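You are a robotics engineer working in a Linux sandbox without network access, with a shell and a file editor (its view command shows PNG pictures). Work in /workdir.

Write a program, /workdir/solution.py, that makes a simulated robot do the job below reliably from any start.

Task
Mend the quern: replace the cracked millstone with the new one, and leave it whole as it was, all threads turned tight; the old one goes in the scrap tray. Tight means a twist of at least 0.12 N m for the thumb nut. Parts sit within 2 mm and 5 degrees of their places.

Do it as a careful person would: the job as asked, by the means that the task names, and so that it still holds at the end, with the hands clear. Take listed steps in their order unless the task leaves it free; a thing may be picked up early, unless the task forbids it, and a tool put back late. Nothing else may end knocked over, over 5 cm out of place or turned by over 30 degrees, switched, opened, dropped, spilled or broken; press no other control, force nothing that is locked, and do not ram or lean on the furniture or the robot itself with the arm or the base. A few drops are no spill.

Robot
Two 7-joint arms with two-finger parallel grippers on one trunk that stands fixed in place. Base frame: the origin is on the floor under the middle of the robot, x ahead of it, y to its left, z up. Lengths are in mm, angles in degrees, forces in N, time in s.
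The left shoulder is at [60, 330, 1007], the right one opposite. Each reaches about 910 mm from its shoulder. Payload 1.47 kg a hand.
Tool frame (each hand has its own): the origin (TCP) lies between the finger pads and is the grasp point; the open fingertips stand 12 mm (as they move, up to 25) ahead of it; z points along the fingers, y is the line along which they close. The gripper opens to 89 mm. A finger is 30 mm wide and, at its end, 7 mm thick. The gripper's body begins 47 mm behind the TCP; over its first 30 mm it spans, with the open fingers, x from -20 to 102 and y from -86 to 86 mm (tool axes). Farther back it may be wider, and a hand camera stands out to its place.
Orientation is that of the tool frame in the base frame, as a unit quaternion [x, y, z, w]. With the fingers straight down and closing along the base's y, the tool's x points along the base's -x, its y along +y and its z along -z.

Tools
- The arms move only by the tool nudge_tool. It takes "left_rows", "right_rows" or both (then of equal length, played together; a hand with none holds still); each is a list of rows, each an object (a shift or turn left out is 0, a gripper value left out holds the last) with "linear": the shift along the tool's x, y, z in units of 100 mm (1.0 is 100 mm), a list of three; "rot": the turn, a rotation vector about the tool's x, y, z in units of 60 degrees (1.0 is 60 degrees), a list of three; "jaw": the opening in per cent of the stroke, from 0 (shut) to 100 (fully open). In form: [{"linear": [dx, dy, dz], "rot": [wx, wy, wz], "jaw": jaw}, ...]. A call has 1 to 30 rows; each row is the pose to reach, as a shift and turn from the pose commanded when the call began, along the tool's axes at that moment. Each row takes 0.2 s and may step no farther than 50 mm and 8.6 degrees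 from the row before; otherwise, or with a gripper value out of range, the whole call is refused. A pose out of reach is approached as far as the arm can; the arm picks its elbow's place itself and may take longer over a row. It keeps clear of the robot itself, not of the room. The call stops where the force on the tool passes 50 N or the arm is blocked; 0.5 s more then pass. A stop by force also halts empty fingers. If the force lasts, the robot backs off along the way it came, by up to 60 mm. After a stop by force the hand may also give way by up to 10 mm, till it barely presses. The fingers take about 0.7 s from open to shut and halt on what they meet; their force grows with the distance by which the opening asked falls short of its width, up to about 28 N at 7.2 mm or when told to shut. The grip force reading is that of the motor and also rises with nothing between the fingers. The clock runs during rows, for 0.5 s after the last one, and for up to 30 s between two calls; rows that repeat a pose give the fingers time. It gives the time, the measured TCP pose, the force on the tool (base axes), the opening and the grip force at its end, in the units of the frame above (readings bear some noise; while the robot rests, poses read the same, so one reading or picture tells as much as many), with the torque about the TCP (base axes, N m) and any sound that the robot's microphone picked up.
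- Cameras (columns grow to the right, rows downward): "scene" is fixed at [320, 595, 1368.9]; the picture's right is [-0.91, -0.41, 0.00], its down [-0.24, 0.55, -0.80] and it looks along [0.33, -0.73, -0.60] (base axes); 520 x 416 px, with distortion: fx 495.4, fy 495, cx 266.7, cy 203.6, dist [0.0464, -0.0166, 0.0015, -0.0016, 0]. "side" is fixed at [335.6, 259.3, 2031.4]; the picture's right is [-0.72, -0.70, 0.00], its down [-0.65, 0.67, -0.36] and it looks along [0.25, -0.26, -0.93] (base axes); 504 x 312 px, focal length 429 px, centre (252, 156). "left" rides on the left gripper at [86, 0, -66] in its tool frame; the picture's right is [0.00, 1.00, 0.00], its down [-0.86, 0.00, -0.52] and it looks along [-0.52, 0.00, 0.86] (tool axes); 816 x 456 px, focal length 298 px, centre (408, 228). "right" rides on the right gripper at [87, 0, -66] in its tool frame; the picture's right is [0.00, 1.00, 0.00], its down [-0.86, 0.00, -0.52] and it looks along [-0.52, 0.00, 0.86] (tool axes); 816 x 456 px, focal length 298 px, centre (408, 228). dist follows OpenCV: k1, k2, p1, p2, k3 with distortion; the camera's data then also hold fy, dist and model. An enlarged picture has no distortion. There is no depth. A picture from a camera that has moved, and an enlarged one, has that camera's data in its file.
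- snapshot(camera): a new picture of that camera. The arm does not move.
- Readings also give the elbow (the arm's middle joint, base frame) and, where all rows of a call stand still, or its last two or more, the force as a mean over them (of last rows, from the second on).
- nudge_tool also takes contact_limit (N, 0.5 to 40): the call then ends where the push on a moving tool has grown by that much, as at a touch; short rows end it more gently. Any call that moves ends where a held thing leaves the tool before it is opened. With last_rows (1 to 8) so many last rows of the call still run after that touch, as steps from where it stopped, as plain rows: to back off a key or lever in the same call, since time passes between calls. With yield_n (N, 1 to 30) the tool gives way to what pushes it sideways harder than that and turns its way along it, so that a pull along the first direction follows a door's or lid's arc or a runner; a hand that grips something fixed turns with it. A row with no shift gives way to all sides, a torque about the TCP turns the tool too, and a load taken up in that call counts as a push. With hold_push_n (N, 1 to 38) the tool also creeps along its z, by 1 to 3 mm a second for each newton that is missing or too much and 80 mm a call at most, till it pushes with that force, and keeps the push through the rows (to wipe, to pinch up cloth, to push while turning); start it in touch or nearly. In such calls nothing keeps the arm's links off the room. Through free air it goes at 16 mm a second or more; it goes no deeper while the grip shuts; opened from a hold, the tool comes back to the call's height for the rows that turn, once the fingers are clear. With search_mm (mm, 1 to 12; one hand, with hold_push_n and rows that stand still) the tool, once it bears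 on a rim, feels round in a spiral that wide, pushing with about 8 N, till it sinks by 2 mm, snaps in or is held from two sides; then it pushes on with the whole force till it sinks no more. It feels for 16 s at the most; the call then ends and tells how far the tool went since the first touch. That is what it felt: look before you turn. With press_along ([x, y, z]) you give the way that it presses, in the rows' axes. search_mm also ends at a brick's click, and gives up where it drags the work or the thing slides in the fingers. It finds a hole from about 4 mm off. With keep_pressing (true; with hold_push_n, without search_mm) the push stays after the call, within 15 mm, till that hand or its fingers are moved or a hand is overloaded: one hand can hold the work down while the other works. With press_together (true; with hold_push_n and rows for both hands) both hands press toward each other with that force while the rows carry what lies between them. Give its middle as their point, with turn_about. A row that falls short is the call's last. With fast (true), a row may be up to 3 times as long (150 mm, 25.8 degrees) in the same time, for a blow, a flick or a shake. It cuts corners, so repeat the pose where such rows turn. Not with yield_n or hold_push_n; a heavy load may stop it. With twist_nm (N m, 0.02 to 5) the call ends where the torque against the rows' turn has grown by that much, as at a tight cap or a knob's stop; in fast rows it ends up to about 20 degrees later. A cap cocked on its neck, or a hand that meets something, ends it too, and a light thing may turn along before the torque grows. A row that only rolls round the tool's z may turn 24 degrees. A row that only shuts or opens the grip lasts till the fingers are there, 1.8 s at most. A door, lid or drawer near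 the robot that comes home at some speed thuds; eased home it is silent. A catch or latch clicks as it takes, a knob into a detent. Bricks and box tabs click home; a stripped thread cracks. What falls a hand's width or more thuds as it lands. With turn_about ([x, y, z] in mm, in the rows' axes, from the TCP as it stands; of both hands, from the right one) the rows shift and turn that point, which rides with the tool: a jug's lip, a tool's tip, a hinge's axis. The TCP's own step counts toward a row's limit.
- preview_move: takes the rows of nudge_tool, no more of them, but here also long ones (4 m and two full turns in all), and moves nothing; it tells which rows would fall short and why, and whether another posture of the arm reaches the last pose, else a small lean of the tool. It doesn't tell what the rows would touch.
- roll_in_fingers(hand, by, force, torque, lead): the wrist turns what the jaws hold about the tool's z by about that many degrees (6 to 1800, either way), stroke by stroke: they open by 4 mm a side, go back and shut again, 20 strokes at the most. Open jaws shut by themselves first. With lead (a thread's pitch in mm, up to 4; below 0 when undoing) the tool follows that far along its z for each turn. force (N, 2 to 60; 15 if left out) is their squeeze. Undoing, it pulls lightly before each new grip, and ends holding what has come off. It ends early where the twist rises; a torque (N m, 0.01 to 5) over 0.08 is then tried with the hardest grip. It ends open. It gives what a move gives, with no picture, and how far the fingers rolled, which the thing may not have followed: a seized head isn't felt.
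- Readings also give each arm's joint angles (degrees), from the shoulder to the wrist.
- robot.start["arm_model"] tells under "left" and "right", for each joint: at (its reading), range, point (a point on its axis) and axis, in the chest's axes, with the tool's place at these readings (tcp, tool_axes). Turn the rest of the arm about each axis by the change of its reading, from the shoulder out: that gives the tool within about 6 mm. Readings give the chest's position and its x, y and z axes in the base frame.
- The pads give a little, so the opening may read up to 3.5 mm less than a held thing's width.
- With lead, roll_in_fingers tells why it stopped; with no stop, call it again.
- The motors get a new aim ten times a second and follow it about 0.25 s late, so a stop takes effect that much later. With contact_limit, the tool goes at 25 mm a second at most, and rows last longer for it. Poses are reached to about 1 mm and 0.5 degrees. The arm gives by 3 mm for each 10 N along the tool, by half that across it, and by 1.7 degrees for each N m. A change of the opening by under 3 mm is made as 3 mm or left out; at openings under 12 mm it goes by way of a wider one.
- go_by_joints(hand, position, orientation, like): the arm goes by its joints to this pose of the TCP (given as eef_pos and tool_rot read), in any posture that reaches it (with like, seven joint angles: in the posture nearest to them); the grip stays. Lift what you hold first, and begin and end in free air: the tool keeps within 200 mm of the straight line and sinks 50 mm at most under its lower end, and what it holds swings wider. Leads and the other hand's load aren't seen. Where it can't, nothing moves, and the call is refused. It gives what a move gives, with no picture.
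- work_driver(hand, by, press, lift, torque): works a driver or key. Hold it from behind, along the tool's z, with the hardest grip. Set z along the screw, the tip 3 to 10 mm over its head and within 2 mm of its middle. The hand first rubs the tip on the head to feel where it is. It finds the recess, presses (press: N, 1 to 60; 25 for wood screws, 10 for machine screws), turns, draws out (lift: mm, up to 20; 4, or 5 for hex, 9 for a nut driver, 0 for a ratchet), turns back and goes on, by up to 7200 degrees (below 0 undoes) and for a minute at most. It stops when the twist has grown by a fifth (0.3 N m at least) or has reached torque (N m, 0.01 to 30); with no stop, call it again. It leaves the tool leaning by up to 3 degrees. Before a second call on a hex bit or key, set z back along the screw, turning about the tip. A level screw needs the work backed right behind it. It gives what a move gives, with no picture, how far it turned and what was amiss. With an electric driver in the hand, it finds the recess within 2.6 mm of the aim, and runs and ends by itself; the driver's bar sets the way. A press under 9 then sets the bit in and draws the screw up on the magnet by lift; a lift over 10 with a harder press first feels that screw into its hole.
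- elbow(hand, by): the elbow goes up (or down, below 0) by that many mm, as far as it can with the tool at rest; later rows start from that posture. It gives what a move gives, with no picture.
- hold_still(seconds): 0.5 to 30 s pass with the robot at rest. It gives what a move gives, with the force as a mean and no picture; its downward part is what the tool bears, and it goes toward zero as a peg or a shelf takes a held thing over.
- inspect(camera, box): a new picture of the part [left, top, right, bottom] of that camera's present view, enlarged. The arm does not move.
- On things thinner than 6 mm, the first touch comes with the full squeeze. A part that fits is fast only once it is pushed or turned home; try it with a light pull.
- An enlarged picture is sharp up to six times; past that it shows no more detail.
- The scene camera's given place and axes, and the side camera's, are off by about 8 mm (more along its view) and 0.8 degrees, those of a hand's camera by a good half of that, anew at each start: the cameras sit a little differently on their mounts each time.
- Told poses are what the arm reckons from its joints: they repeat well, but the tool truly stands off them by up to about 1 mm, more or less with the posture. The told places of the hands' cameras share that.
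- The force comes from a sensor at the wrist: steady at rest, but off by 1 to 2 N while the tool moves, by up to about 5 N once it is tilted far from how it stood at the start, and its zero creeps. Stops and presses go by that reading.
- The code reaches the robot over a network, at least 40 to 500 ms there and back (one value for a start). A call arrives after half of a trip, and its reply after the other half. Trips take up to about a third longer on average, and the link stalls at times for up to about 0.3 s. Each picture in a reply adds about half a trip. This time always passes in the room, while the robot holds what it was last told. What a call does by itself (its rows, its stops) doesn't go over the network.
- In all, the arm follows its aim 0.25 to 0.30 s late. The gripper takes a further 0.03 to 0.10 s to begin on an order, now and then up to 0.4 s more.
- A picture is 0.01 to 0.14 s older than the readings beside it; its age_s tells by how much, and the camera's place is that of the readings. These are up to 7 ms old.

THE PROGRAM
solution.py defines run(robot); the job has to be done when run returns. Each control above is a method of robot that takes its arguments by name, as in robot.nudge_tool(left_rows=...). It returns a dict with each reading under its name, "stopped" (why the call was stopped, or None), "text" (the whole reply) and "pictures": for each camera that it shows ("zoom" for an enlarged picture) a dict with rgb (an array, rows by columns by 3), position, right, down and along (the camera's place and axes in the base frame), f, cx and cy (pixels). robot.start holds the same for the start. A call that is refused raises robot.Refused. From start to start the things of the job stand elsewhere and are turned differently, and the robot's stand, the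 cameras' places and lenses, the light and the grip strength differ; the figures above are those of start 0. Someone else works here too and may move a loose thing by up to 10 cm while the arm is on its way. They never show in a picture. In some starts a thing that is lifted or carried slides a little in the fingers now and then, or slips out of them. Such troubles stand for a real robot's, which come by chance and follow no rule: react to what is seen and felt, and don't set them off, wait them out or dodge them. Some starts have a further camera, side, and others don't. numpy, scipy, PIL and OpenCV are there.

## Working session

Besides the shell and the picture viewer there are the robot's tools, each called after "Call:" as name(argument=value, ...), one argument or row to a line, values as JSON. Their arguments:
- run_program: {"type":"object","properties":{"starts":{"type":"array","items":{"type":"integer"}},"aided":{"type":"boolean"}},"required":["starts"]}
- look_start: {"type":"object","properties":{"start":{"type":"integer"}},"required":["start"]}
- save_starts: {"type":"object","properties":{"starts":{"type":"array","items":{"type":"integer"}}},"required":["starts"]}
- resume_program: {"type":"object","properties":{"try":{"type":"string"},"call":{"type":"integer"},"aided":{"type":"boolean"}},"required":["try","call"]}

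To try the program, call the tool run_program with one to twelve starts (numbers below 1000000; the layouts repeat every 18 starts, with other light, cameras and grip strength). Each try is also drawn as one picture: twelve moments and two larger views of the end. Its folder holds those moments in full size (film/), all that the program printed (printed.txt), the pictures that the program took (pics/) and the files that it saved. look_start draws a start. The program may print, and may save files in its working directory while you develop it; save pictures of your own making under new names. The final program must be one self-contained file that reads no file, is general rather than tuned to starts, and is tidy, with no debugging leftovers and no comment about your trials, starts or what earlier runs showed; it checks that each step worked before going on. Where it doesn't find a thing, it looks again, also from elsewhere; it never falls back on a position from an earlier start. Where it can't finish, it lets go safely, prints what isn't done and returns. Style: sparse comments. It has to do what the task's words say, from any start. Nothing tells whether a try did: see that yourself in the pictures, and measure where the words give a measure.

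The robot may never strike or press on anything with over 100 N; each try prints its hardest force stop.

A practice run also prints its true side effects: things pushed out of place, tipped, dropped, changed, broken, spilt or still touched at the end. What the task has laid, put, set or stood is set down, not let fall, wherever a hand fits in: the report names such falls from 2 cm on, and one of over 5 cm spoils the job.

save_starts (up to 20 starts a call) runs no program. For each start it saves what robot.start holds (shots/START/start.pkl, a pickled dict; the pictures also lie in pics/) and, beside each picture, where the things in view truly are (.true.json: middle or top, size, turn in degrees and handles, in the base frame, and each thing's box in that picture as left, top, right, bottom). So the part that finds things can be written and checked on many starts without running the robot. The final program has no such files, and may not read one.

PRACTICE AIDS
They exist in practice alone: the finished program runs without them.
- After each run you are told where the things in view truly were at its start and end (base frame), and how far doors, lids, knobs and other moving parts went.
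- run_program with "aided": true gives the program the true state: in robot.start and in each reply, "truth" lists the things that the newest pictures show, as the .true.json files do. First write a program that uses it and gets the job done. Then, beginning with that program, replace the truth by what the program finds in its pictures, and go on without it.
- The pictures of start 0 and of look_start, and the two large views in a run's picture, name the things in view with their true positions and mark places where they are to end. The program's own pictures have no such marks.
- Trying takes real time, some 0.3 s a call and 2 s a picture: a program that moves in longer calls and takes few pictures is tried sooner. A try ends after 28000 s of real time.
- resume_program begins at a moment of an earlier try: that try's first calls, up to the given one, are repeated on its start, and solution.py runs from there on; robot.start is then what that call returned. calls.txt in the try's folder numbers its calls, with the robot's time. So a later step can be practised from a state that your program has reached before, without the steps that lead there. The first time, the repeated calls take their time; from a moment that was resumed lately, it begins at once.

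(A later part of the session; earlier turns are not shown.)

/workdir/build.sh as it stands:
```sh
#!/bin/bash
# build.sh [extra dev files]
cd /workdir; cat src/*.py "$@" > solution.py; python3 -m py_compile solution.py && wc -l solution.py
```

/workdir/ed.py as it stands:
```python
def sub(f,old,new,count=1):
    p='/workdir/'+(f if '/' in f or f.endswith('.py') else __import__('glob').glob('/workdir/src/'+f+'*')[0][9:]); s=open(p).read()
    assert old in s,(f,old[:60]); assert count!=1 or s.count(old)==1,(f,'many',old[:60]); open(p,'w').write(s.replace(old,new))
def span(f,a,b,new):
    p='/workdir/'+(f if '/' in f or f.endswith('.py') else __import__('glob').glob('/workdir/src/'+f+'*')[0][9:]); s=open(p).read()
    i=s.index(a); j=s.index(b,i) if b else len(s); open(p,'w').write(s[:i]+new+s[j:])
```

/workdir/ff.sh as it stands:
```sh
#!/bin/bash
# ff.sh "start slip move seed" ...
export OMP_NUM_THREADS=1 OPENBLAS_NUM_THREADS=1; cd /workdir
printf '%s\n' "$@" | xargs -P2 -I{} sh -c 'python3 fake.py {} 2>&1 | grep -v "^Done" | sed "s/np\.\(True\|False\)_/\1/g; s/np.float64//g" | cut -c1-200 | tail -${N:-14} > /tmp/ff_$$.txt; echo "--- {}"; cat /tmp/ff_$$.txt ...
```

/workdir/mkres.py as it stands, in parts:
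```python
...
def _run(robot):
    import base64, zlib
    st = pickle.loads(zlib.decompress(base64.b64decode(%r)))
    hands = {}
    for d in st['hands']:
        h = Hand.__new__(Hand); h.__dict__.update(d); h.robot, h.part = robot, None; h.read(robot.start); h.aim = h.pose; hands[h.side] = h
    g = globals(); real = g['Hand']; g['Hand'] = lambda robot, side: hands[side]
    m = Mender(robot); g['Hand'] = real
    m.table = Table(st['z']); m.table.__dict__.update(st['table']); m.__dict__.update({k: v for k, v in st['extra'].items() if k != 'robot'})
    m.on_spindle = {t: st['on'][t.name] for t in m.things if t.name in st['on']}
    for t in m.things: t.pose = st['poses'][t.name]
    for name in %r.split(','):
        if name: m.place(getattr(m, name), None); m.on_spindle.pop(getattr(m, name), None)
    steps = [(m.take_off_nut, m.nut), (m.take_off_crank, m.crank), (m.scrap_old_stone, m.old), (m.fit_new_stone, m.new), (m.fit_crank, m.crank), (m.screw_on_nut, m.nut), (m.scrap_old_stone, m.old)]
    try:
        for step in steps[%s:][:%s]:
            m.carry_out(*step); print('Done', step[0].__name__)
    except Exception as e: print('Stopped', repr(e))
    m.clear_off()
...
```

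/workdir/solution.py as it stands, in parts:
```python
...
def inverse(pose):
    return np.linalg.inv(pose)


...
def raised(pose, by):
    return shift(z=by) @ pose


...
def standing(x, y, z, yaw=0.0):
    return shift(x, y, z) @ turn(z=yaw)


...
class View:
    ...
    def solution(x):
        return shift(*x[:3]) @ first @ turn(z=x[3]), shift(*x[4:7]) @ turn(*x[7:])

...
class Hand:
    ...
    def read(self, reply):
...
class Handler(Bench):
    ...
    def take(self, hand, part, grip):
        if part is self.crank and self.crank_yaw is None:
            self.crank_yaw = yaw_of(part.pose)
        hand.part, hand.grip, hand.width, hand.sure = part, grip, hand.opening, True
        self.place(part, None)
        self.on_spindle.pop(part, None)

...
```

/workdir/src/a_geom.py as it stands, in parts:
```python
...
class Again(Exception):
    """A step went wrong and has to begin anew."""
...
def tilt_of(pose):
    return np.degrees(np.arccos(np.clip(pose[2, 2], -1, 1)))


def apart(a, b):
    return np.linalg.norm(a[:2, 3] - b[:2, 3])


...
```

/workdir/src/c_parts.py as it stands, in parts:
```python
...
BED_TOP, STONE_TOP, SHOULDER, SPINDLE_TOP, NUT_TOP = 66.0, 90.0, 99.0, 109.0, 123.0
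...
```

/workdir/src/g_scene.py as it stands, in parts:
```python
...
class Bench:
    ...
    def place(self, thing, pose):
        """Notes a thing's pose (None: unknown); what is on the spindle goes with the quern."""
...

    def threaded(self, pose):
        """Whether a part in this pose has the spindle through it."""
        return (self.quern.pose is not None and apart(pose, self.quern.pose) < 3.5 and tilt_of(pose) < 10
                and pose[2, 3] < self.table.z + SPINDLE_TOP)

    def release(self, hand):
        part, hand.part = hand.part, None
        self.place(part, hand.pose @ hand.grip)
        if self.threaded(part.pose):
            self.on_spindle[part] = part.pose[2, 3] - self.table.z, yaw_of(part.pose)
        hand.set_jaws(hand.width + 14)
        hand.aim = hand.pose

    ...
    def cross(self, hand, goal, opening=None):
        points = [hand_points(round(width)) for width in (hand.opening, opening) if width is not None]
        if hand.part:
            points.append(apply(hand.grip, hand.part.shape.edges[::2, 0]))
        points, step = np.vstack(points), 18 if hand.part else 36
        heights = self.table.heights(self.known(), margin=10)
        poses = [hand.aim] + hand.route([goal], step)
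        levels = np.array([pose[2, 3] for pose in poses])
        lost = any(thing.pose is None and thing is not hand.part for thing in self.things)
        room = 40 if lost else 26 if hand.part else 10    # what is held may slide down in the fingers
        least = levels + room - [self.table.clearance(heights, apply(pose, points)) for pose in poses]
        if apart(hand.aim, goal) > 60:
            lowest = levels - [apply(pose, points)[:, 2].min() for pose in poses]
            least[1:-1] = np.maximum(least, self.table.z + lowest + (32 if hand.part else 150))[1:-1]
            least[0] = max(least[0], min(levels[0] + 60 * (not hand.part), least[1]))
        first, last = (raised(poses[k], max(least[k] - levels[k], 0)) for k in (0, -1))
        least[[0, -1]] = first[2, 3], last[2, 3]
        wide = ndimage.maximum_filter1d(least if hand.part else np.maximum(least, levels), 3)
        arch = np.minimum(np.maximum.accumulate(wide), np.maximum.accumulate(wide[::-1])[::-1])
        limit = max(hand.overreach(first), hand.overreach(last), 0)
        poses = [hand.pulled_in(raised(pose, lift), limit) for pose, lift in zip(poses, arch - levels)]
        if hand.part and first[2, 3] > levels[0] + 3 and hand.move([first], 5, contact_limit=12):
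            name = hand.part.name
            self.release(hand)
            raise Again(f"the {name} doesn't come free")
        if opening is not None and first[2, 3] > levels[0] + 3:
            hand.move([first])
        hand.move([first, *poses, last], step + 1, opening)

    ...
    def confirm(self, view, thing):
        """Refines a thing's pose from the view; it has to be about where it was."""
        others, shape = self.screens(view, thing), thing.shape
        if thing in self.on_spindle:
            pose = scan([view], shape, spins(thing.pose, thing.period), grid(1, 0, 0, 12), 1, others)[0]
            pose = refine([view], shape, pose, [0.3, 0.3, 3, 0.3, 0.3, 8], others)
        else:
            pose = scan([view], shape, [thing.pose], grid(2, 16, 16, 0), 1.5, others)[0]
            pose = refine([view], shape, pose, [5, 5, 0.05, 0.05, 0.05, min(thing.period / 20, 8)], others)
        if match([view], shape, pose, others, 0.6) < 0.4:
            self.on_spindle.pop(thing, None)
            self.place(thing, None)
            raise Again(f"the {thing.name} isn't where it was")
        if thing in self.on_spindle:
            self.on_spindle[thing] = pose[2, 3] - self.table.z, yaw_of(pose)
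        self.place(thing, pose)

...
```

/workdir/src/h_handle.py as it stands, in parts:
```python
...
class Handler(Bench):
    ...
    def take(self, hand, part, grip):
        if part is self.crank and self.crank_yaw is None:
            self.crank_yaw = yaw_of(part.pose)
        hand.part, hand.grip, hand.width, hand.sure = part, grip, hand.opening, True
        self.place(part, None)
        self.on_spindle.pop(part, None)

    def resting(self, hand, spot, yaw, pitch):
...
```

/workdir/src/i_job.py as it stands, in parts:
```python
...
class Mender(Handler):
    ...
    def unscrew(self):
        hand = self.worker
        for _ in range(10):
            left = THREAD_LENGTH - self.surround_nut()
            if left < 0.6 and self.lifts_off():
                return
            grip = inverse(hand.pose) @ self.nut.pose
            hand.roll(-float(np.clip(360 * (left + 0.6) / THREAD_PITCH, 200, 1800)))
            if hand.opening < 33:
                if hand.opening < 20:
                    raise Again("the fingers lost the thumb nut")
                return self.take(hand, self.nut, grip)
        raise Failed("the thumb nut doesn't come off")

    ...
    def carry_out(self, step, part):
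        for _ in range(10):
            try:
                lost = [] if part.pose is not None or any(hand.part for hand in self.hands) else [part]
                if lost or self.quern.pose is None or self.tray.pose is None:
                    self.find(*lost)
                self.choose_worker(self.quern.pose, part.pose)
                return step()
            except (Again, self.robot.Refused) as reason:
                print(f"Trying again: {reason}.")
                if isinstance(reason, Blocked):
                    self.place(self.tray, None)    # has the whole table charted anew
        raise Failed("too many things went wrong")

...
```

```bash
cd /workdir && n=$(grep -n "doesn't come free" runs/028_start27/log.txt | head -1 | cut -d: -f1); grep -n "surround_nut ->\|roll(\|lifts_off" runs/028_start27/log.txt | cut -c1-200 | head; sed -n "$((n-22)),$((n+42))p" runs/028_start27/log.txt | cut -c1-230
```

```text
135: 157.7 #53     surround_nut -> 0.48 
137: 231.3 #54    roll(right, -1800.00) ->  at (514.0 -41.2 877.0 y48.7 t179.3) w41.2 F[0, 0, 0] j[-18, 31, 58, 108, -31, 58, -175] 
155: 244.3 #61     surround_nut -> 3.34 
157: 310.4 #62    roll(right, -1513.66) ->  at (514.3 -41.2 879.5 y47.2 t179.8) w41.9 F[0, 0, 0] j[-16, 30, 56, 107, -29, 59, -175] 
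175: 322.2 #68     surround_nut -> 6.91 
177: 360.9 #69    roll(right, -486.34) ->  at (514.1 -40.8 881.9 y25.3 t179.6) w41.6 F[0, 0, 0] j[-10, 26, 48, 108, -23, 57, -157] 
195: 372.5 #75     surround_nut -> 8.11 
196: 372.5 #75    lifts_off()
199: 377.1 #77     lifts_off -> True 
 367.2 #73       confirm -> None (515.3 -40.6 740.3 y-97.7 t0.0) T[@367 [514.0, -41.0, 794.0] foot 740.0 y-97.0 t0]
 367.2 #73      confirm(view23, thumb nut)
 367.2 #73       match [view23] (515.1 -40.4 847.4 y-71.3 t0.2) 0.86
 367.2 #73       confirm -> None (515.1 -40.4 847.4 y-71.3 t0.2) T[@367 [514.0, -41.0, 859.0] foot 847.0 y-10.0 t0]
 368.8 #74      move(right, [(515.1 -40.3 920.2 y-106.1 t180.0)], opening=42) -> False at (515.1 -40.6 920.6 y-106.0 t179.9) w41.6 F[0, 0, 0] j[6, 18, 29, 105, -10, 60, -35] 
 372.5 #75       move(right, [(515.1 -40.3 881.2 y-106.1 t180.0)], 3, contact_limit=5) -> False at (514.7 -40.0 880.9 y-105.9 t179.9) w41.6 F[0, 0, 0] j[7, 20, 28, 108, -12, 54, -33] 
 372.5 #75      feel(right, (515.1 -40.3 881.2 y-106.1 t180.0), 5, step=3) -> 0.00 at (514.7 -40.0 880.9 y-105.9 t179.9) w41.6 F[0, 0, 0] j[7, 20, 28, 108, -12, 54, -33] 
 372.5 #75      approach -> 28 
 372.5 #75     surround_nut -> 8.11 
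 372.5 #75    lifts_off()
 373.6 #76     set_jaws(right, 0) -> None at (514.8 -40.0 881.0 y-105.9 t179.9) w27.5 F[1, 0, 0] j[7, 20, 28, 108, -12, 54, -33] 
 377.1 #77     move(right, [(514.8 -40.0 887.0 y-105.9 t179.9)], 0.50, contact_limit=8) -> False at (514.6 -39.6 887.4 y-106.0 t179.9) w27.5 F[1, 0, 0] j[7, 20, 28, 108, -12, 55, -34] 
 377.1 #77     lifts_off -> True 
 377.1 #77   put_aside(right, right)
 377.1 #77    free_spots(thumb nut, [right], toppled=False) -> array(150, 3)  
 377.1 #78    plan_rest(right, array(150, 3), 0.04, -106.01) -> [[610.0, -125.0, 740.3], -106.01]  
 377.1 #78    set_down(right, [610.0, -125.0, 740.3], -106.01, 0.04)
 377.1 #78     travel(right, (609.7 -124.7 787.9 y-106.0 t180.0))
 378.7 #79         stop: stopped in row 3 (right hand): the force on the tool changed by as much as was asked; the commanded pose now l
 378.7 #79      move(right, [(514.8 -39.9 908.9 y-106.0 t179.9)], 5, contact_limit=12) -> True at (514.6 -39.6 887.1 y-106.0 t179.8) w27.5 F[2, 1, -2] j[7, 20, 28, 107, -11, 55, -34] 
 378.7 #79      release(right)
 379.8 #80       set_jaws(right, 41.50) -> None at (514.6 -39.6 887.1 y-106.0 t179.8) w41.6 F[0, 0, 0] j[7, 20, 28, 107, -11, 55, -34] 
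 379.8 #80      !! Again the thumb nut doesn't come free 
 379.8 #80  fetch(thumb nut, right, hold=False)
 379.8 #80   pick(right, thumb nut, True, None)
 379.8 #80    approach(right, thumb nut, True, None)
 379.8 #81     plan_grasp(right, thumb nut, True, None) -> [(514.9 -40.0 887.3 y-101.3 t180.0), 28]  
 379.8 #81     travel(right, (514.9 -40.0 927.3 y-101.3 t180.0), 42)
 381.1 #82      move(right, [(514.6 -39.6 911.3 y-106.0 t179.8)]) -> False at (515.2 -40.3 911.7 y-106.0 t179.8) w41.6 F[0, 0, 0] j[7, 18, 29, 106, -10, 59, -34] 
 383.1 #83      move(right, [(514.9 -40.0 927.3 y-101.3 t180.0) of 5], 37, 42) -> False at (514.8 -40.8 927.8 y-101.4 t179.5) w41.6 F[0, 0, 0] j[6, 17, 30, 105, -10, 60, -39] 
 383.1 #84     look(right, [514.9, -40.0, 866.5], 54) -> view24  
 383.1 #84     confirm(view24, thumb nut)
 383.1 #84      match [view24] (515.1 -37.1 853.5 y-71.2 t0.2) 0.68
 383.1 #84      confirm -> None (515.1 -37.1 853.5 y-71.2 t0.2) T[@383 [514.0, -41.0, 859.0] foot 847.0 y-8.0 t0]
 384.5 #85     move(right, [(515.1 -37.0 927.4 y-101.3 t180.0)], opening=42) -> False at (514.8 -37.5 927.8 y-101.4 t179.5) w41.6 F[0, 0, 0] j[6, 17, 30, 104, -10, 61, -39] 
 388.3 #86      move(right, [(515.1 -37.0 887.3 y-101.3 t180.0)], 3, contact_limit=5) -> False at (515.4 -37.1 887.3 y-101.4 t179.8) w41.6 F[0, 0, 0] j[7, 20, 29, 107, -12, 55, -38] 
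 388.3 #86     feel(right, (515.1 -37.0 887.3 y-101.3 t180.0), 5, step=3) -> 0.00 at (515.4 -37.1 887.3 y-101.4 t179.8) w41.6 F[0, 0, 0] j[7, 20, 29, 107, -12, 55, -38] 
 388.3 #86     approach -> 28 
 390.1 #87    set_jaws(right, 0) -> None at (515.2 -37.1 887.5 y-101.4 t179.8) w28.1 F[-1, 0, 1] j[7, 20, 29, 107, -12, 55, -38] 
 390.1 #87    pick -> True 
 390.1 #87   put_aside(right, right)
 390.1 #87    free_spots(thumb nut, [right], toppled=False) -> array(150, 3)  
 390.1 #88    plan_rest(right, array(150, 3), 0.38, -101.45) -> [[610.0, -125.0, 740.3], -101.45]  
 390.1 #88    set_down(right, [610.0, -125.0, 740.3], -101.45, 0.38)
 390.1 #88     travel(right, (610.1 -125.1 788.3 y-101.4 t179.6))
 391.6 #89         stop: stopped in row 3 (right hand): the force on the tool changed by as much as was asked; the commanded pose now l
 391.6 #89      move(right, [(515.2 -37.1 909.3 y-101.4 t180.0)], 5, contact_limit=12) -> True at (515.1 -37.1 887.2 y-101.4 t179.7) w28.1 F[1, 1, 0] j[7, 20, 29, 107, -12, 55, -38] 
 391.6 #89      release(right)
 392.7 #90       set_jaws(right, 42.10) -> None at (515.3 -37.1 887.6 y-101.4 t179.7) w41.9 F[0, 0, 0] j[7, 20, 29, 107, -12, 55, -38] 
 392.7 #90      !! Again the thumb nut doesn't come free 
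 392.7 #90  fetch(thumb nut, right, hold=False)
 392.7 #90   pick(right, thumb nut, True, None)
 392.7 #90    approach(right, thumb nut, True, None)
 392.7 #91     plan_grasp(right, thumb nut, True, None) -> [(515.0 -37.0 887.0 y-101.2 t180.0), 28]  
 392.7 #91     travel(right, (515.0 -37.0 927.0 y-101.2 t180.0), 42)
 394.1 #92      move(right, [(515.3 -37.1 911.0 y-101.4 t179.7)]) -> False at (515.2 -37.8 911.4 y-101.4 t179.7) w41.9 F[0, 0, 0] j[6, 18, 29, 105, -10, 59, -39] 
 396.0 #93      move(right, [(515.0 -37.0 927.0 y-101.2 t180.0) of 5], 37, 42) -> False at (515.0 -36.8 927.2 y-101.4 t179.7) w41.9 F[0, 0, 0] j[6, 18, 29, 104, -10, 61, -39] 
 396.0 #94     look(right, [515.0, -37.0, 866.2], 54) -> view25  
 396.0 #94     confirm(view25, thumb nut)
 396.0 #94      match [view25] (515.5 -37.4 853.2 y-72.5 t0.2) 0.69
 396.0 #94      confirm -> None (515.5 -37.4 853.2 y-72.5 t0.2) T[@396 [514.0, -41.0, 859.0] foot 847.0 y-8.0 t0]
 397.5 #95     move(right, [(515.5 -37.4 927.0 y-101.2 t180.0)], opening=42) -> False at (515.1 -37.1 927.1 y-100.9 t179.6) w41.9 F[0, 0, 0] j[7, 18, 29, 104, -10, 61, -39] 
 401.2 #96      move(right, [(515.5 -37.4 887.0 y-101.2 t180.0)], 3, contact_limit=5) -> False at (515.5 -37.0 886.8 y-100.9 t179.6) w41.9 F[0, 0, 0] j[7, 20, 28, 107, -12, 56, -38] 
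 401.2 #96     feel(right, (515.5 -37.4 887.0 y-101.2 t180.0), 5, step=3) -> 0.00 at (515.5 -37.0 886.8 y-100.9 t179.6) w41.9 F[0, 0, 0] j[7, 20, 28, 107, -12, 56, -38] 
 401.2 #96     approach -> 28 
```

```bash
cd /workdir && python3 - <<'EOF'
from ed import *
sub('g', '''            name = hand.part.name
            self.release(hand)
            raise Again(f"the {name} doesn't come free")
''', '''            part = hand.part
            self.release(hand)
            if part not in self.on_spindle:
                self.forget(part)
            raise Again(f"the {part.name} doesn't come free")
''')
sub('g', '''    def threaded(self, pose):
        """Whether a part in this pose has the spindle through it."""
        return (self.quern.pose is not None and apart(pose, self.quern.pose) < 3.5 and tilt_of(pose) < 10
                and pose[2, 3] < self.table.z + SPINDLE_TOP)
''', '''    def forget(self, thing):
        self.on_spindle.pop(thing, None)
        self.place(thing, None)

    def threaded(self, pose):
        """Whether a part in this pose has the spindle through it, or will have once it is let go."""
        return (self.quern.pose is not None and apart(pose, self.quern.pose) < 3.5 and tilt_of(pose) < 10
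                and pose[2, 3] < self.table.z + SPINDLE_TOP + 7)
''')
sub('g', '''            self.on_spindle.pop(thing, None)
            self.place(thing, None)
            raise Again(f"the {thing.name} isn't where it was")
''', '''            self.forget(thing)
            raise Again(f"the {thing.name} isn't where it was")
''')
sub('h', '''        self.place(part, None)
        self.on_spindle.pop(part, None)
''', '''        self.forget(part)
''')
sub('i', '''        for _ in range(10):
            try:
                lost =''', '''        troubles = []
        while len(troubles) < 12:
            try:
                lost =''')
sub('i', '''                if isinstance(reason, Blocked):
''', '''                troubles.append(str(reason))
                if troubles.count(str(reason)) > 2:
                    self.forget(part)
                if isinstance(reason, Blocked):
''')
EOF
sed -n '/def carry_out/,/def clear_off/p' src/i_job.py; ls runs/028_start27 | grep state | head -5; sed -n '/_carry_out = /,/^Mender.carry_out/p' devsrc/debug.py
```

```text
    def carry_out(self, step, part):
        troubles = []
        while len(troubles) < 12:
            try:
                lost = [] if part.pose is not None or any(hand.part for hand in self.hands) else [part]
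                if lost or self.quern.pose is None or self.tray.pose is None:
                    self.find(*lost)
                self.choose_worker(self.quern.pose, part.pose)
                return step()
            except (Again, self.robot.Refused) as reason:
                print(f"Trying again: {reason}.")
                troubles.append(str(reason))
                if troubles.count(str(reason)) > 2:
                    self.forget(part)
                if isinstance(reason, Blocked):
                    self.place(self.tray, None)    # has the whole table charted anew
        raise Failed("too many things went wrong")

    def clear_off(self):
state_030_lambda.pkz
state_047_take_off_nut.pkz
_carry_out = Mender.carry_out
def carry_out(self, step, *a):
    dump(self, getattr(step, '__name__', 'step').strip('<>'))
    log('==== STEP', show(step), [(h.side, np.r_[h.mount[:3, 3], rotation_vector(h.mount)].round(2).tolist()) for h in self.hands])
    return _carry_out(self, step, *a)
Mender.carry_out = carry_out
```

```bash
cd /workdir && python3 mkres.py 'runs/028_start27/state_047*' "" 0 1 && python3 - <<'EOF'
s=open('/workdir/solution.py').read()
s=s.replace("    steps = [(m.take_off_nut, m.nut), (m.take_off_crank","    m.hands.sort(key=lambda h: h.side != 'right'); h = m.worker\n    m.take(h, m.nut, inverse(raised(h.pose, -6.4)) @ standing(515.1, -40.4, 847.4, -71.3))\n    steps = [(m.take_off_nut, m.nut), (m.take_off_crank")
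open('/workdir/solution.py','w').write(s)
EOF
tail -12 solution.py | cut -c1-150; sed -n 75,79p runs/028_start27/calls.txt
```

```text
1708 solution.py
    m.on_spindle = {t: st['on'][t.name] for t in m.things if t.name in st['on']}
    for t in m.things: t.pose = st['poses'][t.name]
    for name in ''.split(','):
        if name: m.place(getattr(m, name), None); m.on_spindle.pop(getattr(m, name), None)
    m.hands.sort(key=lambda h: h.side != 'right'); h = m.worker
    m.take(h, m.nut, inverse(raised(h.pose, -6.4)) @ standing(515.1, -40.4, 847.4, -71.3))
    steps = [(m.take_off_nut, m.nut), (m.take_off_crank, m.crank), (m.scrap_old_stone, m.old), (m.fit_new_stone, m.new), (m.fit_crank, m.crank), (m.sc
    try:
        for step in steps[0:][:1]:
            m.carry_out(*step); print('Done', step[0].__name__)
    except Exception as e: print('Stopped', repr(e))
    m.clear_off()
75 372.5 s nudge_tool
76 373.6 s nudge_tool
77 377.1 s nudge_tool
78 377.4 s preview_move
79 378.7 s nudge_tool
```

Call:
resume_program(
  try="028_start27",
  call=77,
  aided=true,
)

```text
start 27: the program ran to its end; ended at 416 s after 20 calls; force stops 0; side effects: none; picture: runs/029_start27/film.png
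truly, at the start (base frame, mm): spice quern middle [514.0, -41.0, 794.0], turned -97.0 degrees; new millstone middle [662.0, 156.0, 764.0], turned 162.0 degrees; quern crank middle [512.0, -63.0, 851.0], turned -97.0 degrees; thumb nut middle [514.0, -41.0, 851.0], turned -97.0 degrees; cracked millstone middle [514.0, -41.0, 822.0], turned -97.0 degrees; quern scrap top [534.0, -221.0, 744.0], turned -67.0 degrees; scrap tray middle [534.0, -221.0, 753.0], turned -67.0 degrees; cherry jar middle [490.0, -440.0, 777.0], turned -103.0 degrees; quern parts board middle [606.0, 195.0, 744.0], turned -88.0 degrees
truly, at the end (base frame, mm): spice quern middle [514.0, -41.0, 794.0], turned -97.0 degrees; new millstone middle [662.0, 156.0, 764.0], turned 162.0 degrees; quern crank middle [511.0, -63.0, 851.0], turned -97.0 degrees; thumb nut middle [610.0, -126.0, 752.0], turned -8.0 degrees; cracked millstone middle [514.0, -41.0, 822.0], turned -97.0 degrees; quern scrap top [534.0, -221.0, 744.0], turned -67.0 degrees; cherry jar middle [490.0, -440.0, 777.0], turned -103.0 degrees; scrap tray middle [534.0, -221.0, 753.0], turned -67.0 degrees; quern parts board middle [606.0, 195.0, 744.0], turned -88.0 degrees
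Trying again: the thumb nut doesn't come free.
Done take_off_nut
```

```bash
cd /workdir && grep -v "match \[" runs/029_start27/log.txt | cut -c1-210 | sed -n 1,48p
```

```text
 377.1 #0   ==== STEP take_off_nut [('right', [-2.48, -2.45, 0.83, -0.31, -0.3, -0.43]), ('left', [-5.32, 0.89, 0.86, -0.35, -0.32, 0.22])]
 377.1 #0   fetch(thumb nut, right, hold=False)
 377.1 #0    put_aside(right, right)
 377.1 #0     free_spots(thumb nut, [right], toppled=False) -> array(150, 3)  
 377.1 #1     plan_rest(right, array(150, 3), -0.07, -106.01) -> [[610.0, -125.0, 740.3], -106.01]  
 377.1 #1     set_down(right, [610.0, -125.0, 740.3], -106.01, -0.07)
 377.1 #1      travel(right, (609.7 -124.2 787.8 y-106.0 t179.9))
 378.8 #2          stop: stopped in row 3 (right hand): the force on the tool changed by as much as was asked; the commanded pose now l
 378.8 #2       move(right, [(514.8 -39.6 908.8 y-106.0 t179.9)], 5, contact_limit=12) -> True at (514.8 -39.5 886.9 y-105.8 t179.8) w27.5 F[2, 1, -2] j[7, 20, 28, 107, -12, 55, -34] 
 378.8 #2       release(right)
 379.9 #3        set_jaws(right, 41.50) -> None at (514.8 -39.5 888.1 y-106.0 t179.8) w41.6 F[0, 0, 0] j[7, 20, 28, 107, -11, 56, -34] 
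 379.9 #3       !! Again the thumb nut doesn't come free 
 379.9 #3   fetch(thumb nut, right, hold=False)
 379.9 #3    unscrew()
 379.9 #3     surround_nut()
 379.9 #3      approach(right, thumb nut, wish=<lambda>)
 379.9 #4       plan_grasp(right, thumb nut, True, <lambda>) -> [(515.1 -40.3 887.2 y-101.1 t180.0), 28]  
 379.9 #4       travel(right, (515.1 -40.3 927.2 y-101.1 t180.0), 42)
 381.2 #5        move(right, [(514.8 -39.5 911.1 y-106.0 t179.8)]) -> False at (514.9 -40.1 910.5 y-105.8 t179.8) w41.6 F[0, 0, 0] j[7, 18, 29, 106, -10, 59, -34] 
 383.1 #6        move(right, [(515.1 -40.3 927.2 y-101.1 t180.0) of 5], 37, 42) -> False at (515.3 -41.5 926.6 y-101.4 t179.6) w41.6 F[0, 0, 0] j[6, 17, 30, 105, -10, 60, -40] 
 383.1 #7       look(right, [515.1, -40.9, 825.3], 72) -> view1  
 383.1 #7       confirm(view1, quern)
 383.1 #7        confirm -> None (515.1 -40.7 740.3 y-97.7 t0.0) T[@383 [514.0, -41.0, 794.0] foot 740.0 y-97.0 t0]
 383.1 #7       confirm(view1, thumb nut)
 383.1 #7        confirm -> None (514.9 -40.5 847.2 y-69.5 t0.2) T[@383 [514.0, -41.0, 859.0] foot 847.0 y-8.0 t0]
 384.8 #8       move(right, [(514.9 -40.5 927.0 y-101.1 t180.0)], opening=42) -> False at (514.7 -40.3 926.6 y-101.4 t179.6) w41.6 F[0, 0, 0] j[6, 17, 30, 105, -10, 60, -39] 
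 388.9 #9        move(right, [(514.9 -40.5 881.0 y-101.1 t180.0)], 3, contact_limit=5) -> False at (514.9 -40.7 880.7 y-101.3 t179.7) w41.6 F[0, 0, 0] j[7, 20, 28, 108, -12, 54, -38] 
 388.9 #9       feel(right, (514.9 -40.5 881.0 y-101.1 t180.0), 5, step=3) -> 0.00 at (514.9 -40.7 880.7 y-101.3 t179.7) w41.6 F[0, 0, 0] j[7, 20, 28, 108, -12, 54, -38] 
 388.9 #9       approach -> 28 
 388.9 #9      surround_nut -> 7.92 
 388.9 #9     lifts_off()
 390.8 #10     set_jaws(right, 0) -> None at (514.5 -40.6 880.9 y-101.3 t179.8) w28.1 F[-1, 0, 0] j[7, 20, 28, 108, -12, 54, -38] 
 394.3 #11     move(right, [(514.5 -40.6 886.9 y-101.3 t179.8)], 0.50, contact_limit=8) -> False at (514.6 -40.8 886.2 y-101.3 t179.7) w28.1 F[0, 0, -1] j[6, 20, 29, 108, -11, 55, -38] 
 394.3 #11     lifts_off -> True 
 394.3 #11   put_aside(right, right)
 394.3 #11    free_spots(thumb nut, [right], toppled=False) -> array(150, 3)  
 394.3 #12    plan_rest(right, array(150, 3), 0.30, -101.28) -> [[610.0, -125.0, 740.3], -101.28]  
 394.3 #12    set_down(right, [610.0, -125.0, 740.3], -101.28, 0.30)
 394.3 #12     travel(right, (609.6 -125.2 788.0 y-101.3 t179.7))
 396.4 #13      move(right, [(514.5 -40.7 909.0 y-101.3 t179.8)], 5, contact_limit=12) -> False at (515.0 -40.7 909.5 y-101.3 t179.7) w28.1 F[0, 0, -1] j[6, 18, 29, 106, -10, 58, -39] 
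 400.9 #14      move(right, [(609.6 -125.2 800.0 y-101.3 t179.7) of 12], 19, None) -> False at (609.5 -124.7 799.6 y-101.3 t179.7) w28.1 F[0, 0, -1] j[2, 36, 22, 99, -16, 48, -48] 
 400.9 #15     look(right, [609.9, -124.5, 778.9], 36) -> view2  
 400.9 #15     measure_grip(view2)
 400.9 #15      measure_grip -> None grip (0.3 0.2 -33.5 y33.2 t0.3) sure True part (610.0 -124.2 766.5 y-68.0 t0.9) T[@401 [609.0, -125.0, 777.0] foot 765.0 y-8.0 t0]
 406.0 #16         stop: stopped in row 20 (right hand): the force on the tool changed by as much as was asked; the commanded pose now 
 406.0 #16      move(right, [(609.6 -125.1 763.9 y-101.3 t179.7)], 1.50, contact_limit=2.50) -> True at (610.4 -125.1 774.3 y-101.3 t179.7) w28.1 F[0, 0, 0] j[3, 38, 20, 99, -18, 46, -47] 
 407.2 #17         stop: stopped in row 3 (right hand): the force on the tool changed by as much as was asked; the commanded pose now l
 407.2 #17      move(right, [(609.6 -125.1 763.9 y-101.3 t179.7)], 1.50, contact_limit=2.50) -> True at (610.4 -125.1 774.3 y-101.3 t179.7) w28.1 F[0, 0, 0] j[3, 38, 20, 99, -18, 46, -47] 
```

```bash
cd /workdir && ./build.sh devsrc/debug.py; timeout 560 env N=12 ./ff.sh "4 0 0 0" "9 0.02 0.003 3" 2>&1 | tail -30 | cut -c1-200; ./build.sh devsrc/debug.py
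```

```text
1708 solution.py
--- 4 0 0 0
VERDICT 4 OK {'new': True, 'crank': True, 'nut': True, 'old': True, 'yaw': (-0.0), 't': 605}
--- 9 0.02 0.003 3
   [78] MOVED new
   [287] SLIP new
   [287] new fell 15, tilt 0 -> 0
Trying again: the new stone slipped out of the fingers.
   [364] SLIP crank
   [364] crank fell 16, tilt 0 -> 0
Trying again: the crank slipped out of the fingers.
   [407] SLIP crank
   [407] crank fell 35, tilt 0 -> 0
Trying again: the crank slipped out of the fingers.
VERDICT 9 OK {'new': True, 'crank': True, 'nut': True, 'old': True, 'yaw': (-0.0), 't': 633}
1708 solution.py
```

Call:
run_program(
  starts=[300,301,302,303,304,305,306,307],
)

```text
start 300: the program ran to its end; ended at 733 s after 185 calls; force stops 0; side effects: none; picture: runs/030_start300/film.png
truly, at the start (base frame, mm): spice quern middle [542.0, 20.0, 794.0], turned -73.0 degrees; new millstone middle [668.0, 305.0, 764.0], turned -78.0 degrees; quern crank middle [548.0, -1.0, 851.0], turned -73.0 degrees; thumb nut middle [542.0, 20.0, 851.0], turned -73.0 degrees; cracked millstone middle [542.0, 20.0, 822.0], turned -73.0 degrees; quern scrap top [652.0, -199.0, 744.0], turned -93.0 degrees; quern parts board middle [598.0, 235.0, 744.0], turned -102.0 degrees; scrap tray middle [652.0, -199.0, 753.0], turned -93.0 degrees; cherry jar middle [540.0, -390.0, 777.0], turned -103.0 degrees
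truly, at the end (base frame, mm): spice quern middle [542.0, 20.0, 794.0], turned -73.0 degrees; new millstone middle [543.0, 20.0, 822.0], turned -73.0 degrees; quern crank middle [549.0, -1.0, 851.0], turned -73.0 degrees; thumb nut middle [542.0, 20.0, 851.0], turned 149.0 degrees; cracked millstone middle [652.0, -197.0, 760.0], turned -73.0 degrees; quern scrap top [652.0, -199.0, 744.0], turned -93.0 degrees; cherry jar middle [540.0, -390.0, 777.0], turned -103.0 degrees; quern parts board middle [599.0, 235.0, 744.0], turned -102.0 degrees; scrap tray middle [652.0, -199.0, 753.0], turned -93.0 degrees
Done: take off the thumb nut.
Done: take off the crank.
Done: put the cracked stone in the scrap tray.
Done: fit the new stone.
Done: fit the crank.
Done: screw the thumb nut tight.
Done: see that the cracked stone is still in the tray.

start 301: the program ran to its end; ended at 789 s after 226 calls; force stops 0; side effects: none; picture: runs/030_start301/film.png
truly, at the start (base frame, mm): spice quern middle [622.0, -107.0, 794.0], turned -96.0 degrees; new millstone middle [623.0, 175.0, 764.0], turned 179.0 degrees; quern crank middle [619.0, -128.0, 851.0], turned -96.0 degrees; thumb nut middle [622.0, -107.0, 851.0], turned -96.0 degrees; cracked millstone middle [622.0, -107.0, 822.0], turned -96.0 degrees; quern scrap top [561.0, -296.0, 744.0], turned -77.0 degrees; scrap tray middle [561.0, -296.0, 753.0], turned -77.0 degrees; quern parts board middle [610.0, 152.0, 744.0], turned -58.0 degrees; cherry jar middle [540.0, -490.0, 777.0], turned -103.0 degrees
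truly, at the end (base frame, mm): spice quern middle [622.0, -107.0, 794.0], turned -96.0 degrees; new millstone middle [622.0, -106.0, 822.0], turned -96.0 degrees; quern crank middle [621.0, -127.0, 851.0], turned -94.0 degrees; thumb nut middle [622.0, -107.0, 851.0], turned -29.0 degrees; cracked millstone middle [561.0, -295.0, 760.0], turned -96.0 degrees; quern scrap top [561.0, -296.0, 744.0], turned -77.0 degrees; scrap tray middle [561.0, -296.0, 753.0], turned -77.0 degrees; cherry jar middle [540.0, -490.0, 777.0], turned -103.0 degrees; quern parts board middle [610.0, 152.0, 744.0], turned -58.0 degrees
Done: take off the thumb nut.
Done: take off the crank.
Done: put the cracked stone in the scrap tray.
Done: fit the new stone.
Done: fit the crank.
Trying again: the fingers met something on their way to the thumb nut.
Done: screw the thumb nut tight.
Done: see that the cracked stone is still in the tray.

start 302: the program ran to its end; ended at 726 s after 195 calls; force stops 0; side effects: none; picture: runs/030_start302/film.png
truly, at the start (base frame, mm): spice quern middle [585.0, -54.0, 794.0], turned -73.0 degrees; new millstone middle [600.0, 156.0, 764.0], turned -175.0 degrees; quern crank middle [591.0, -74.0, 851.0], turned -73.0 degrees; thumb nut middle [585.0, -54.0, 851.0], turned -73.0 degrees; cracked millstone middle [585.0, -54.0, 822.0], turned -73.0 degrees; quern scrap top [614.0, -255.0, 744.0], turned -77.0 degrees; scrap tray middle [614.0, -255.0, 753.0], turned -77.0 degrees; quern parts board middle [600.0, 218.0, 744.0], turned -52.0 degrees
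truly, at the end (base frame, mm): spice quern middle [585.0, -54.0, 794.0], turned -73.0 degrees; new millstone middle [585.0, -54.0, 822.0], turned 106.0 degrees; quern crank middle [592.0, -74.0, 851.0], turned -73.0 degrees; thumb nut middle [585.0, -54.0, 851.0], turned 163.0 degrees; cracked millstone middle [613.0, -254.0, 760.0], turned -73.0 degrees; quern scrap top [614.0, -255.0, 744.0], turned -77.0 degrees; cherry jar middle [540.0, -440.0, 777.0], turned -103.0 degrees; scrap tray middle [614.0, -255.0, 753.0], turned -77.0 degrees; quern parts board middle [600.0, 218.0, 744.0], turned -52.0 degrees
Done: take off the thumb nut.
Done: take off the crank.
Done: put the cracked stone in the scrap tray.
Done: fit the new stone.
Done: fit the crank.
Done: screw the thumb nut tight.
Done: see that the cracked stone is still in the tray.

start 303: the program ran to its end; ended at 717 s after 187 calls; force stops 0; side effects: none; picture: runs/030_start303/film.png
truly, at the start (base frame, mm): spice quern middle [501.0, -53.0, 794.0], turned -75.0 degrees; new millstone middle [511.0, 144.0, 764.0], turned -128.0 degrees; quern crank middle [507.0, -74.0, 851.0], turned -75.0 degrees; thumb nut middle [501.0, -53.0, 851.0], turned -75.0 degrees; cracked millstone middle [501.0, -53.0, 822.0], turned -75.0 degrees; quern scrap top [533.0, -224.0, 744.0], turned -81.0 degrees; scrap tray middle [533.0, -224.0, 753.0], turned -81.0 degrees; cherry jar middle [490.0, -440.0, 777.0], turned -103.0 degrees; quern parts board middle [555.0, 166.0, 744.0], turned -98.0 degrees
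truly, at the end (base frame, mm): spice quern middle [501.0, -53.0, 794.0], turned -75.0 degrees; new millstone middle [501.0, -53.0, 822.0], turned -76.0 degrees; quern crank middle [506.0, -74.0, 851.0], turned -77.0 degrees; thumb nut middle [501.0, -53.0, 851.0], turned 164.0 degrees; cracked millstone middle [533.0, -221.0, 760.0], turned -72.0 degrees; quern scrap top [533.0, -224.0, 744.0], turned -81.0 degrees; cherry jar middle [490.0, -440.0, 777.0], turned -103.0 degrees; scrap tray middle [533.0, -224.0, 753.0], turned -81.0 degrees; quern parts board middle [555.0, 166.0, 744.0], turned -98.0 degrees
Done: take off the thumb nut.
Done: take off the crank.
Done: put the cracked stone in the scrap tray.
Done: fit the new stone.
Done: fit the crank.
Done: screw the thumb nut tight.
Done: see that the cracked stone is still in the tray.

start 304: the program ran to its end; ended at 741 s after 196 calls; force stops 0; side effects: none; picture: runs/030_start304/film.png
truly, at the start (base frame, mm): spice quern middle [585.0, -43.0, 794.0], turned -87.0 degrees; new millstone middle [552.0, 116.0, 764.0], turned 166.0 degrees; quern crank middle [587.0, -65.0, 851.0], turned -87.0 degrees; thumb nut middle [585.0, -43.0, 851.0], turned -87.0 degrees; cracked millstone middle [585.0, -43.0, 822.0], turned -87.0 degrees; quern scrap top [526.0, -214.0, 744.0], turned -88.0 degrees; quern parts board middle [563.0, 169.0, 744.0], turned -66.0 degrees; scrap tray middle [526.0, -214.0, 753.0], turned -88.0 degrees; cherry jar middle [490.0, -440.0, 777.0], turned -103.0 degrees
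truly, at the end (base frame, mm): spice quern middle [585.0, -43.0, 794.0], turned -87.0 degrees; new millstone middle [585.0, -44.0, 822.0], turned 95.0 degrees; quern crank middle [587.0, -66.0, 851.0], turned -85.0 degrees; thumb nut middle [585.0, -43.0, 851.0], turned 114.0 degrees; cracked millstone middle [527.0, -210.0, 760.0], turned -86.0 degrees; quern scrap top [526.0, -214.0, 744.0], turned -88.0 degrees; cherry jar middle [490.0, -440.0, 777.0], turned -103.0 degrees; scrap tray middle [526.0, -214.0, 753.0], turned -88.0 degrees; quern parts board middle [563.0, 169.0, 744.0], turned -66.0 degrees
Done: take off the thumb nut.
Done: take off the crank.
Done: put the cracked stone in the scrap tray.
Done: fit the new stone.
Done: fit the crank.
Done: screw the thumb nut tight.
Done: see that the cracked stone is still in the tray.

start 305: the program ran to its end; ended at 794 s after 223 calls; force stops 0; side effects: none; picture: runs/030_start305/film.png
truly, at the start (base frame, mm): spice quern middle [660.0, -3.0, 794.0], turned -105.0 degrees; new millstone middle [672.0, 203.0, 764.0], turned 154.0 degrees; quern crank middle [655.0, -24.0, 851.0], turned -105.0 degrees; thumb nut middle [660.0, -3.0, 851.0], turned -105.0 degrees; cracked millstone middle [660.0, -3.0, 822.0], turned -105.0 degrees; quern scrap top [692.0, -213.0, 744.0], turned -83.0 degrees; cherry jar middle [590.0, -390.0, 777.0], turned -103.0 degrees; scrap tray middle [692.0, -213.0, 753.0], turned -83.0 degrees
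truly, at the end (base frame, mm): spice quern middle [660.0, -3.0, 794.0], turned -105.0 degrees; new millstone middle [661.0, -4.0, 822.0], turned 75.0 degrees; quern crank middle [655.0, -24.0, 851.0], turned -105.0 degrees; thumb nut middle [660.0, -3.0, 851.0], turned -172.0 degrees; cracked millstone middle [693.0, -213.0, 760.0], turned -105.0 degrees; quern scrap top [692.0, -213.0, 744.0], turned -83.0 degrees; cherry jar middle [590.0, -390.0, 777.0], turned -103.0 degrees; quern parts board middle [667.0, 246.0, 744.0], turned -109.0 degrees; scrap tray middle [692.0, -213.0, 753.0], turned -83.0 degrees
Done: take off the thumb nut.
Done: take off the crank.
Done: put the cracked stone in the scrap tray.
Done: fit the new stone.
Done: fit the crank.
Done: screw the thumb nut tight.
Done: see that the cracked stone is still in the tray.

start 306: the program ran to its end; ended at 483 s after 110 calls; force stops 0; side effects: none; picture: runs/030_start306/film.png
truly, at the start (base frame, mm): spice quern middle [602.0, -42.0, 794.0], turned -123.0 degrees; new millstone middle [625.0, 224.0, 764.0], turned -32.0 degrees; quern crank middle [590.0, -60.0, 851.0], turned -123.0 degrees; thumb nut middle [602.0, -42.0, 851.0], turned -123.0 degrees; cracked millstone middle [602.0, -42.0, 822.0], turned -123.0 degrees; quern scrap top [669.0, -261.0, 744.0], turned -86.0 degrees; quern parts board middle [707.0, 206.0, 744.0], turned -77.0 degrees
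truly, at the end (base frame, mm): spice quern middle [602.0, -42.0, 794.0], turned -123.0 degrees; new millstone middle [625.0, 224.0, 764.0], turned -32.0 degrees; quern crank middle [590.0, -60.0, 851.0], turned -123.0 degrees; thumb nut middle [602.0, -42.0, 851.0], turned -123.0 degrees; cracked millstone middle [602.0, -42.0, 822.0], turned -123.0 degrees; quern scrap top [669.0, -261.0, 744.0], turned -86.0 degrees; cherry jar middle [590.0, -440.0, 777.0], turned -103.0 degrees; scrap tray middle [669.0, -261.0, 753.0], turned -86.0 degrees
Stopped: the new stone can't be found. Not done: take off the thumb nut; take off the crank; put the cracked stone in the scrap tray; fit the new stone; fit the crank; screw the thumb nut tight; see that the cracked stone is still in the tray.

start 307: the program ran to its end; ended at 776 s after 193 calls; force stops 0; side effects: none; picture: runs/030_start307/film.png
truly, at the start (base frame, mm): spice quern middle [573.0, 54.0, 794.0], turned -69.0 degrees; new millstone middle [576.0, 294.0, 764.0], turned -165.0 degrees; quern crank middle [581.0, 33.0, 851.0], turned -69.0 degrees; thumb nut middle [573.0, 54.0, 851.0], turned -69.0 degrees; cracked millstone middle [573.0, 54.0, 822.0], turned -69.0 degrees; quern scrap top [580.0, -135.0, 744.0], turned -97.0 degrees; scrap tray middle [580.0, -135.0, 753.0], turned -97.0 degrees; quern parts board middle [633.0, 286.0, 744.0], turned -102.0 degrees; cherry jar middle [540.0, -340.0, 777.0], turned -103.0 degrees
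truly, at the end (base frame, mm): spice quern middle [573.0, 53.0, 794.0], turned -69.0 degrees; new millstone middle [573.0, 54.0, 822.0], turned 110.0 degrees; quern crank middle [580.0, 34.0, 851.0], turned -70.0 degrees; thumb nut middle [573.0, 53.0, 851.0], turned 45.0 degrees; cracked millstone middle [580.0, -135.0, 760.0], turned -69.0 degrees; quern scrap top [580.0, -135.0, 744.0], turned -97.0 degrees; cherry jar middle [540.0, -340.0, 777.0], turned -103.0 degrees; quern parts board middle [633.0, 286.0, 744.0], turned -102.0 degrees; scrap tray middle [580.0, -135.0, 753.0], turned -97.0 degrees
Done: take off the thumb nut.
Done: take off the crank.
Done: put the cracked stone in the scrap tray.
Done: fit the new stone.
Done: fit the crank.
Done: screw the thumb nut tight.
Done: see that the cracked stone is still in the tray.
```

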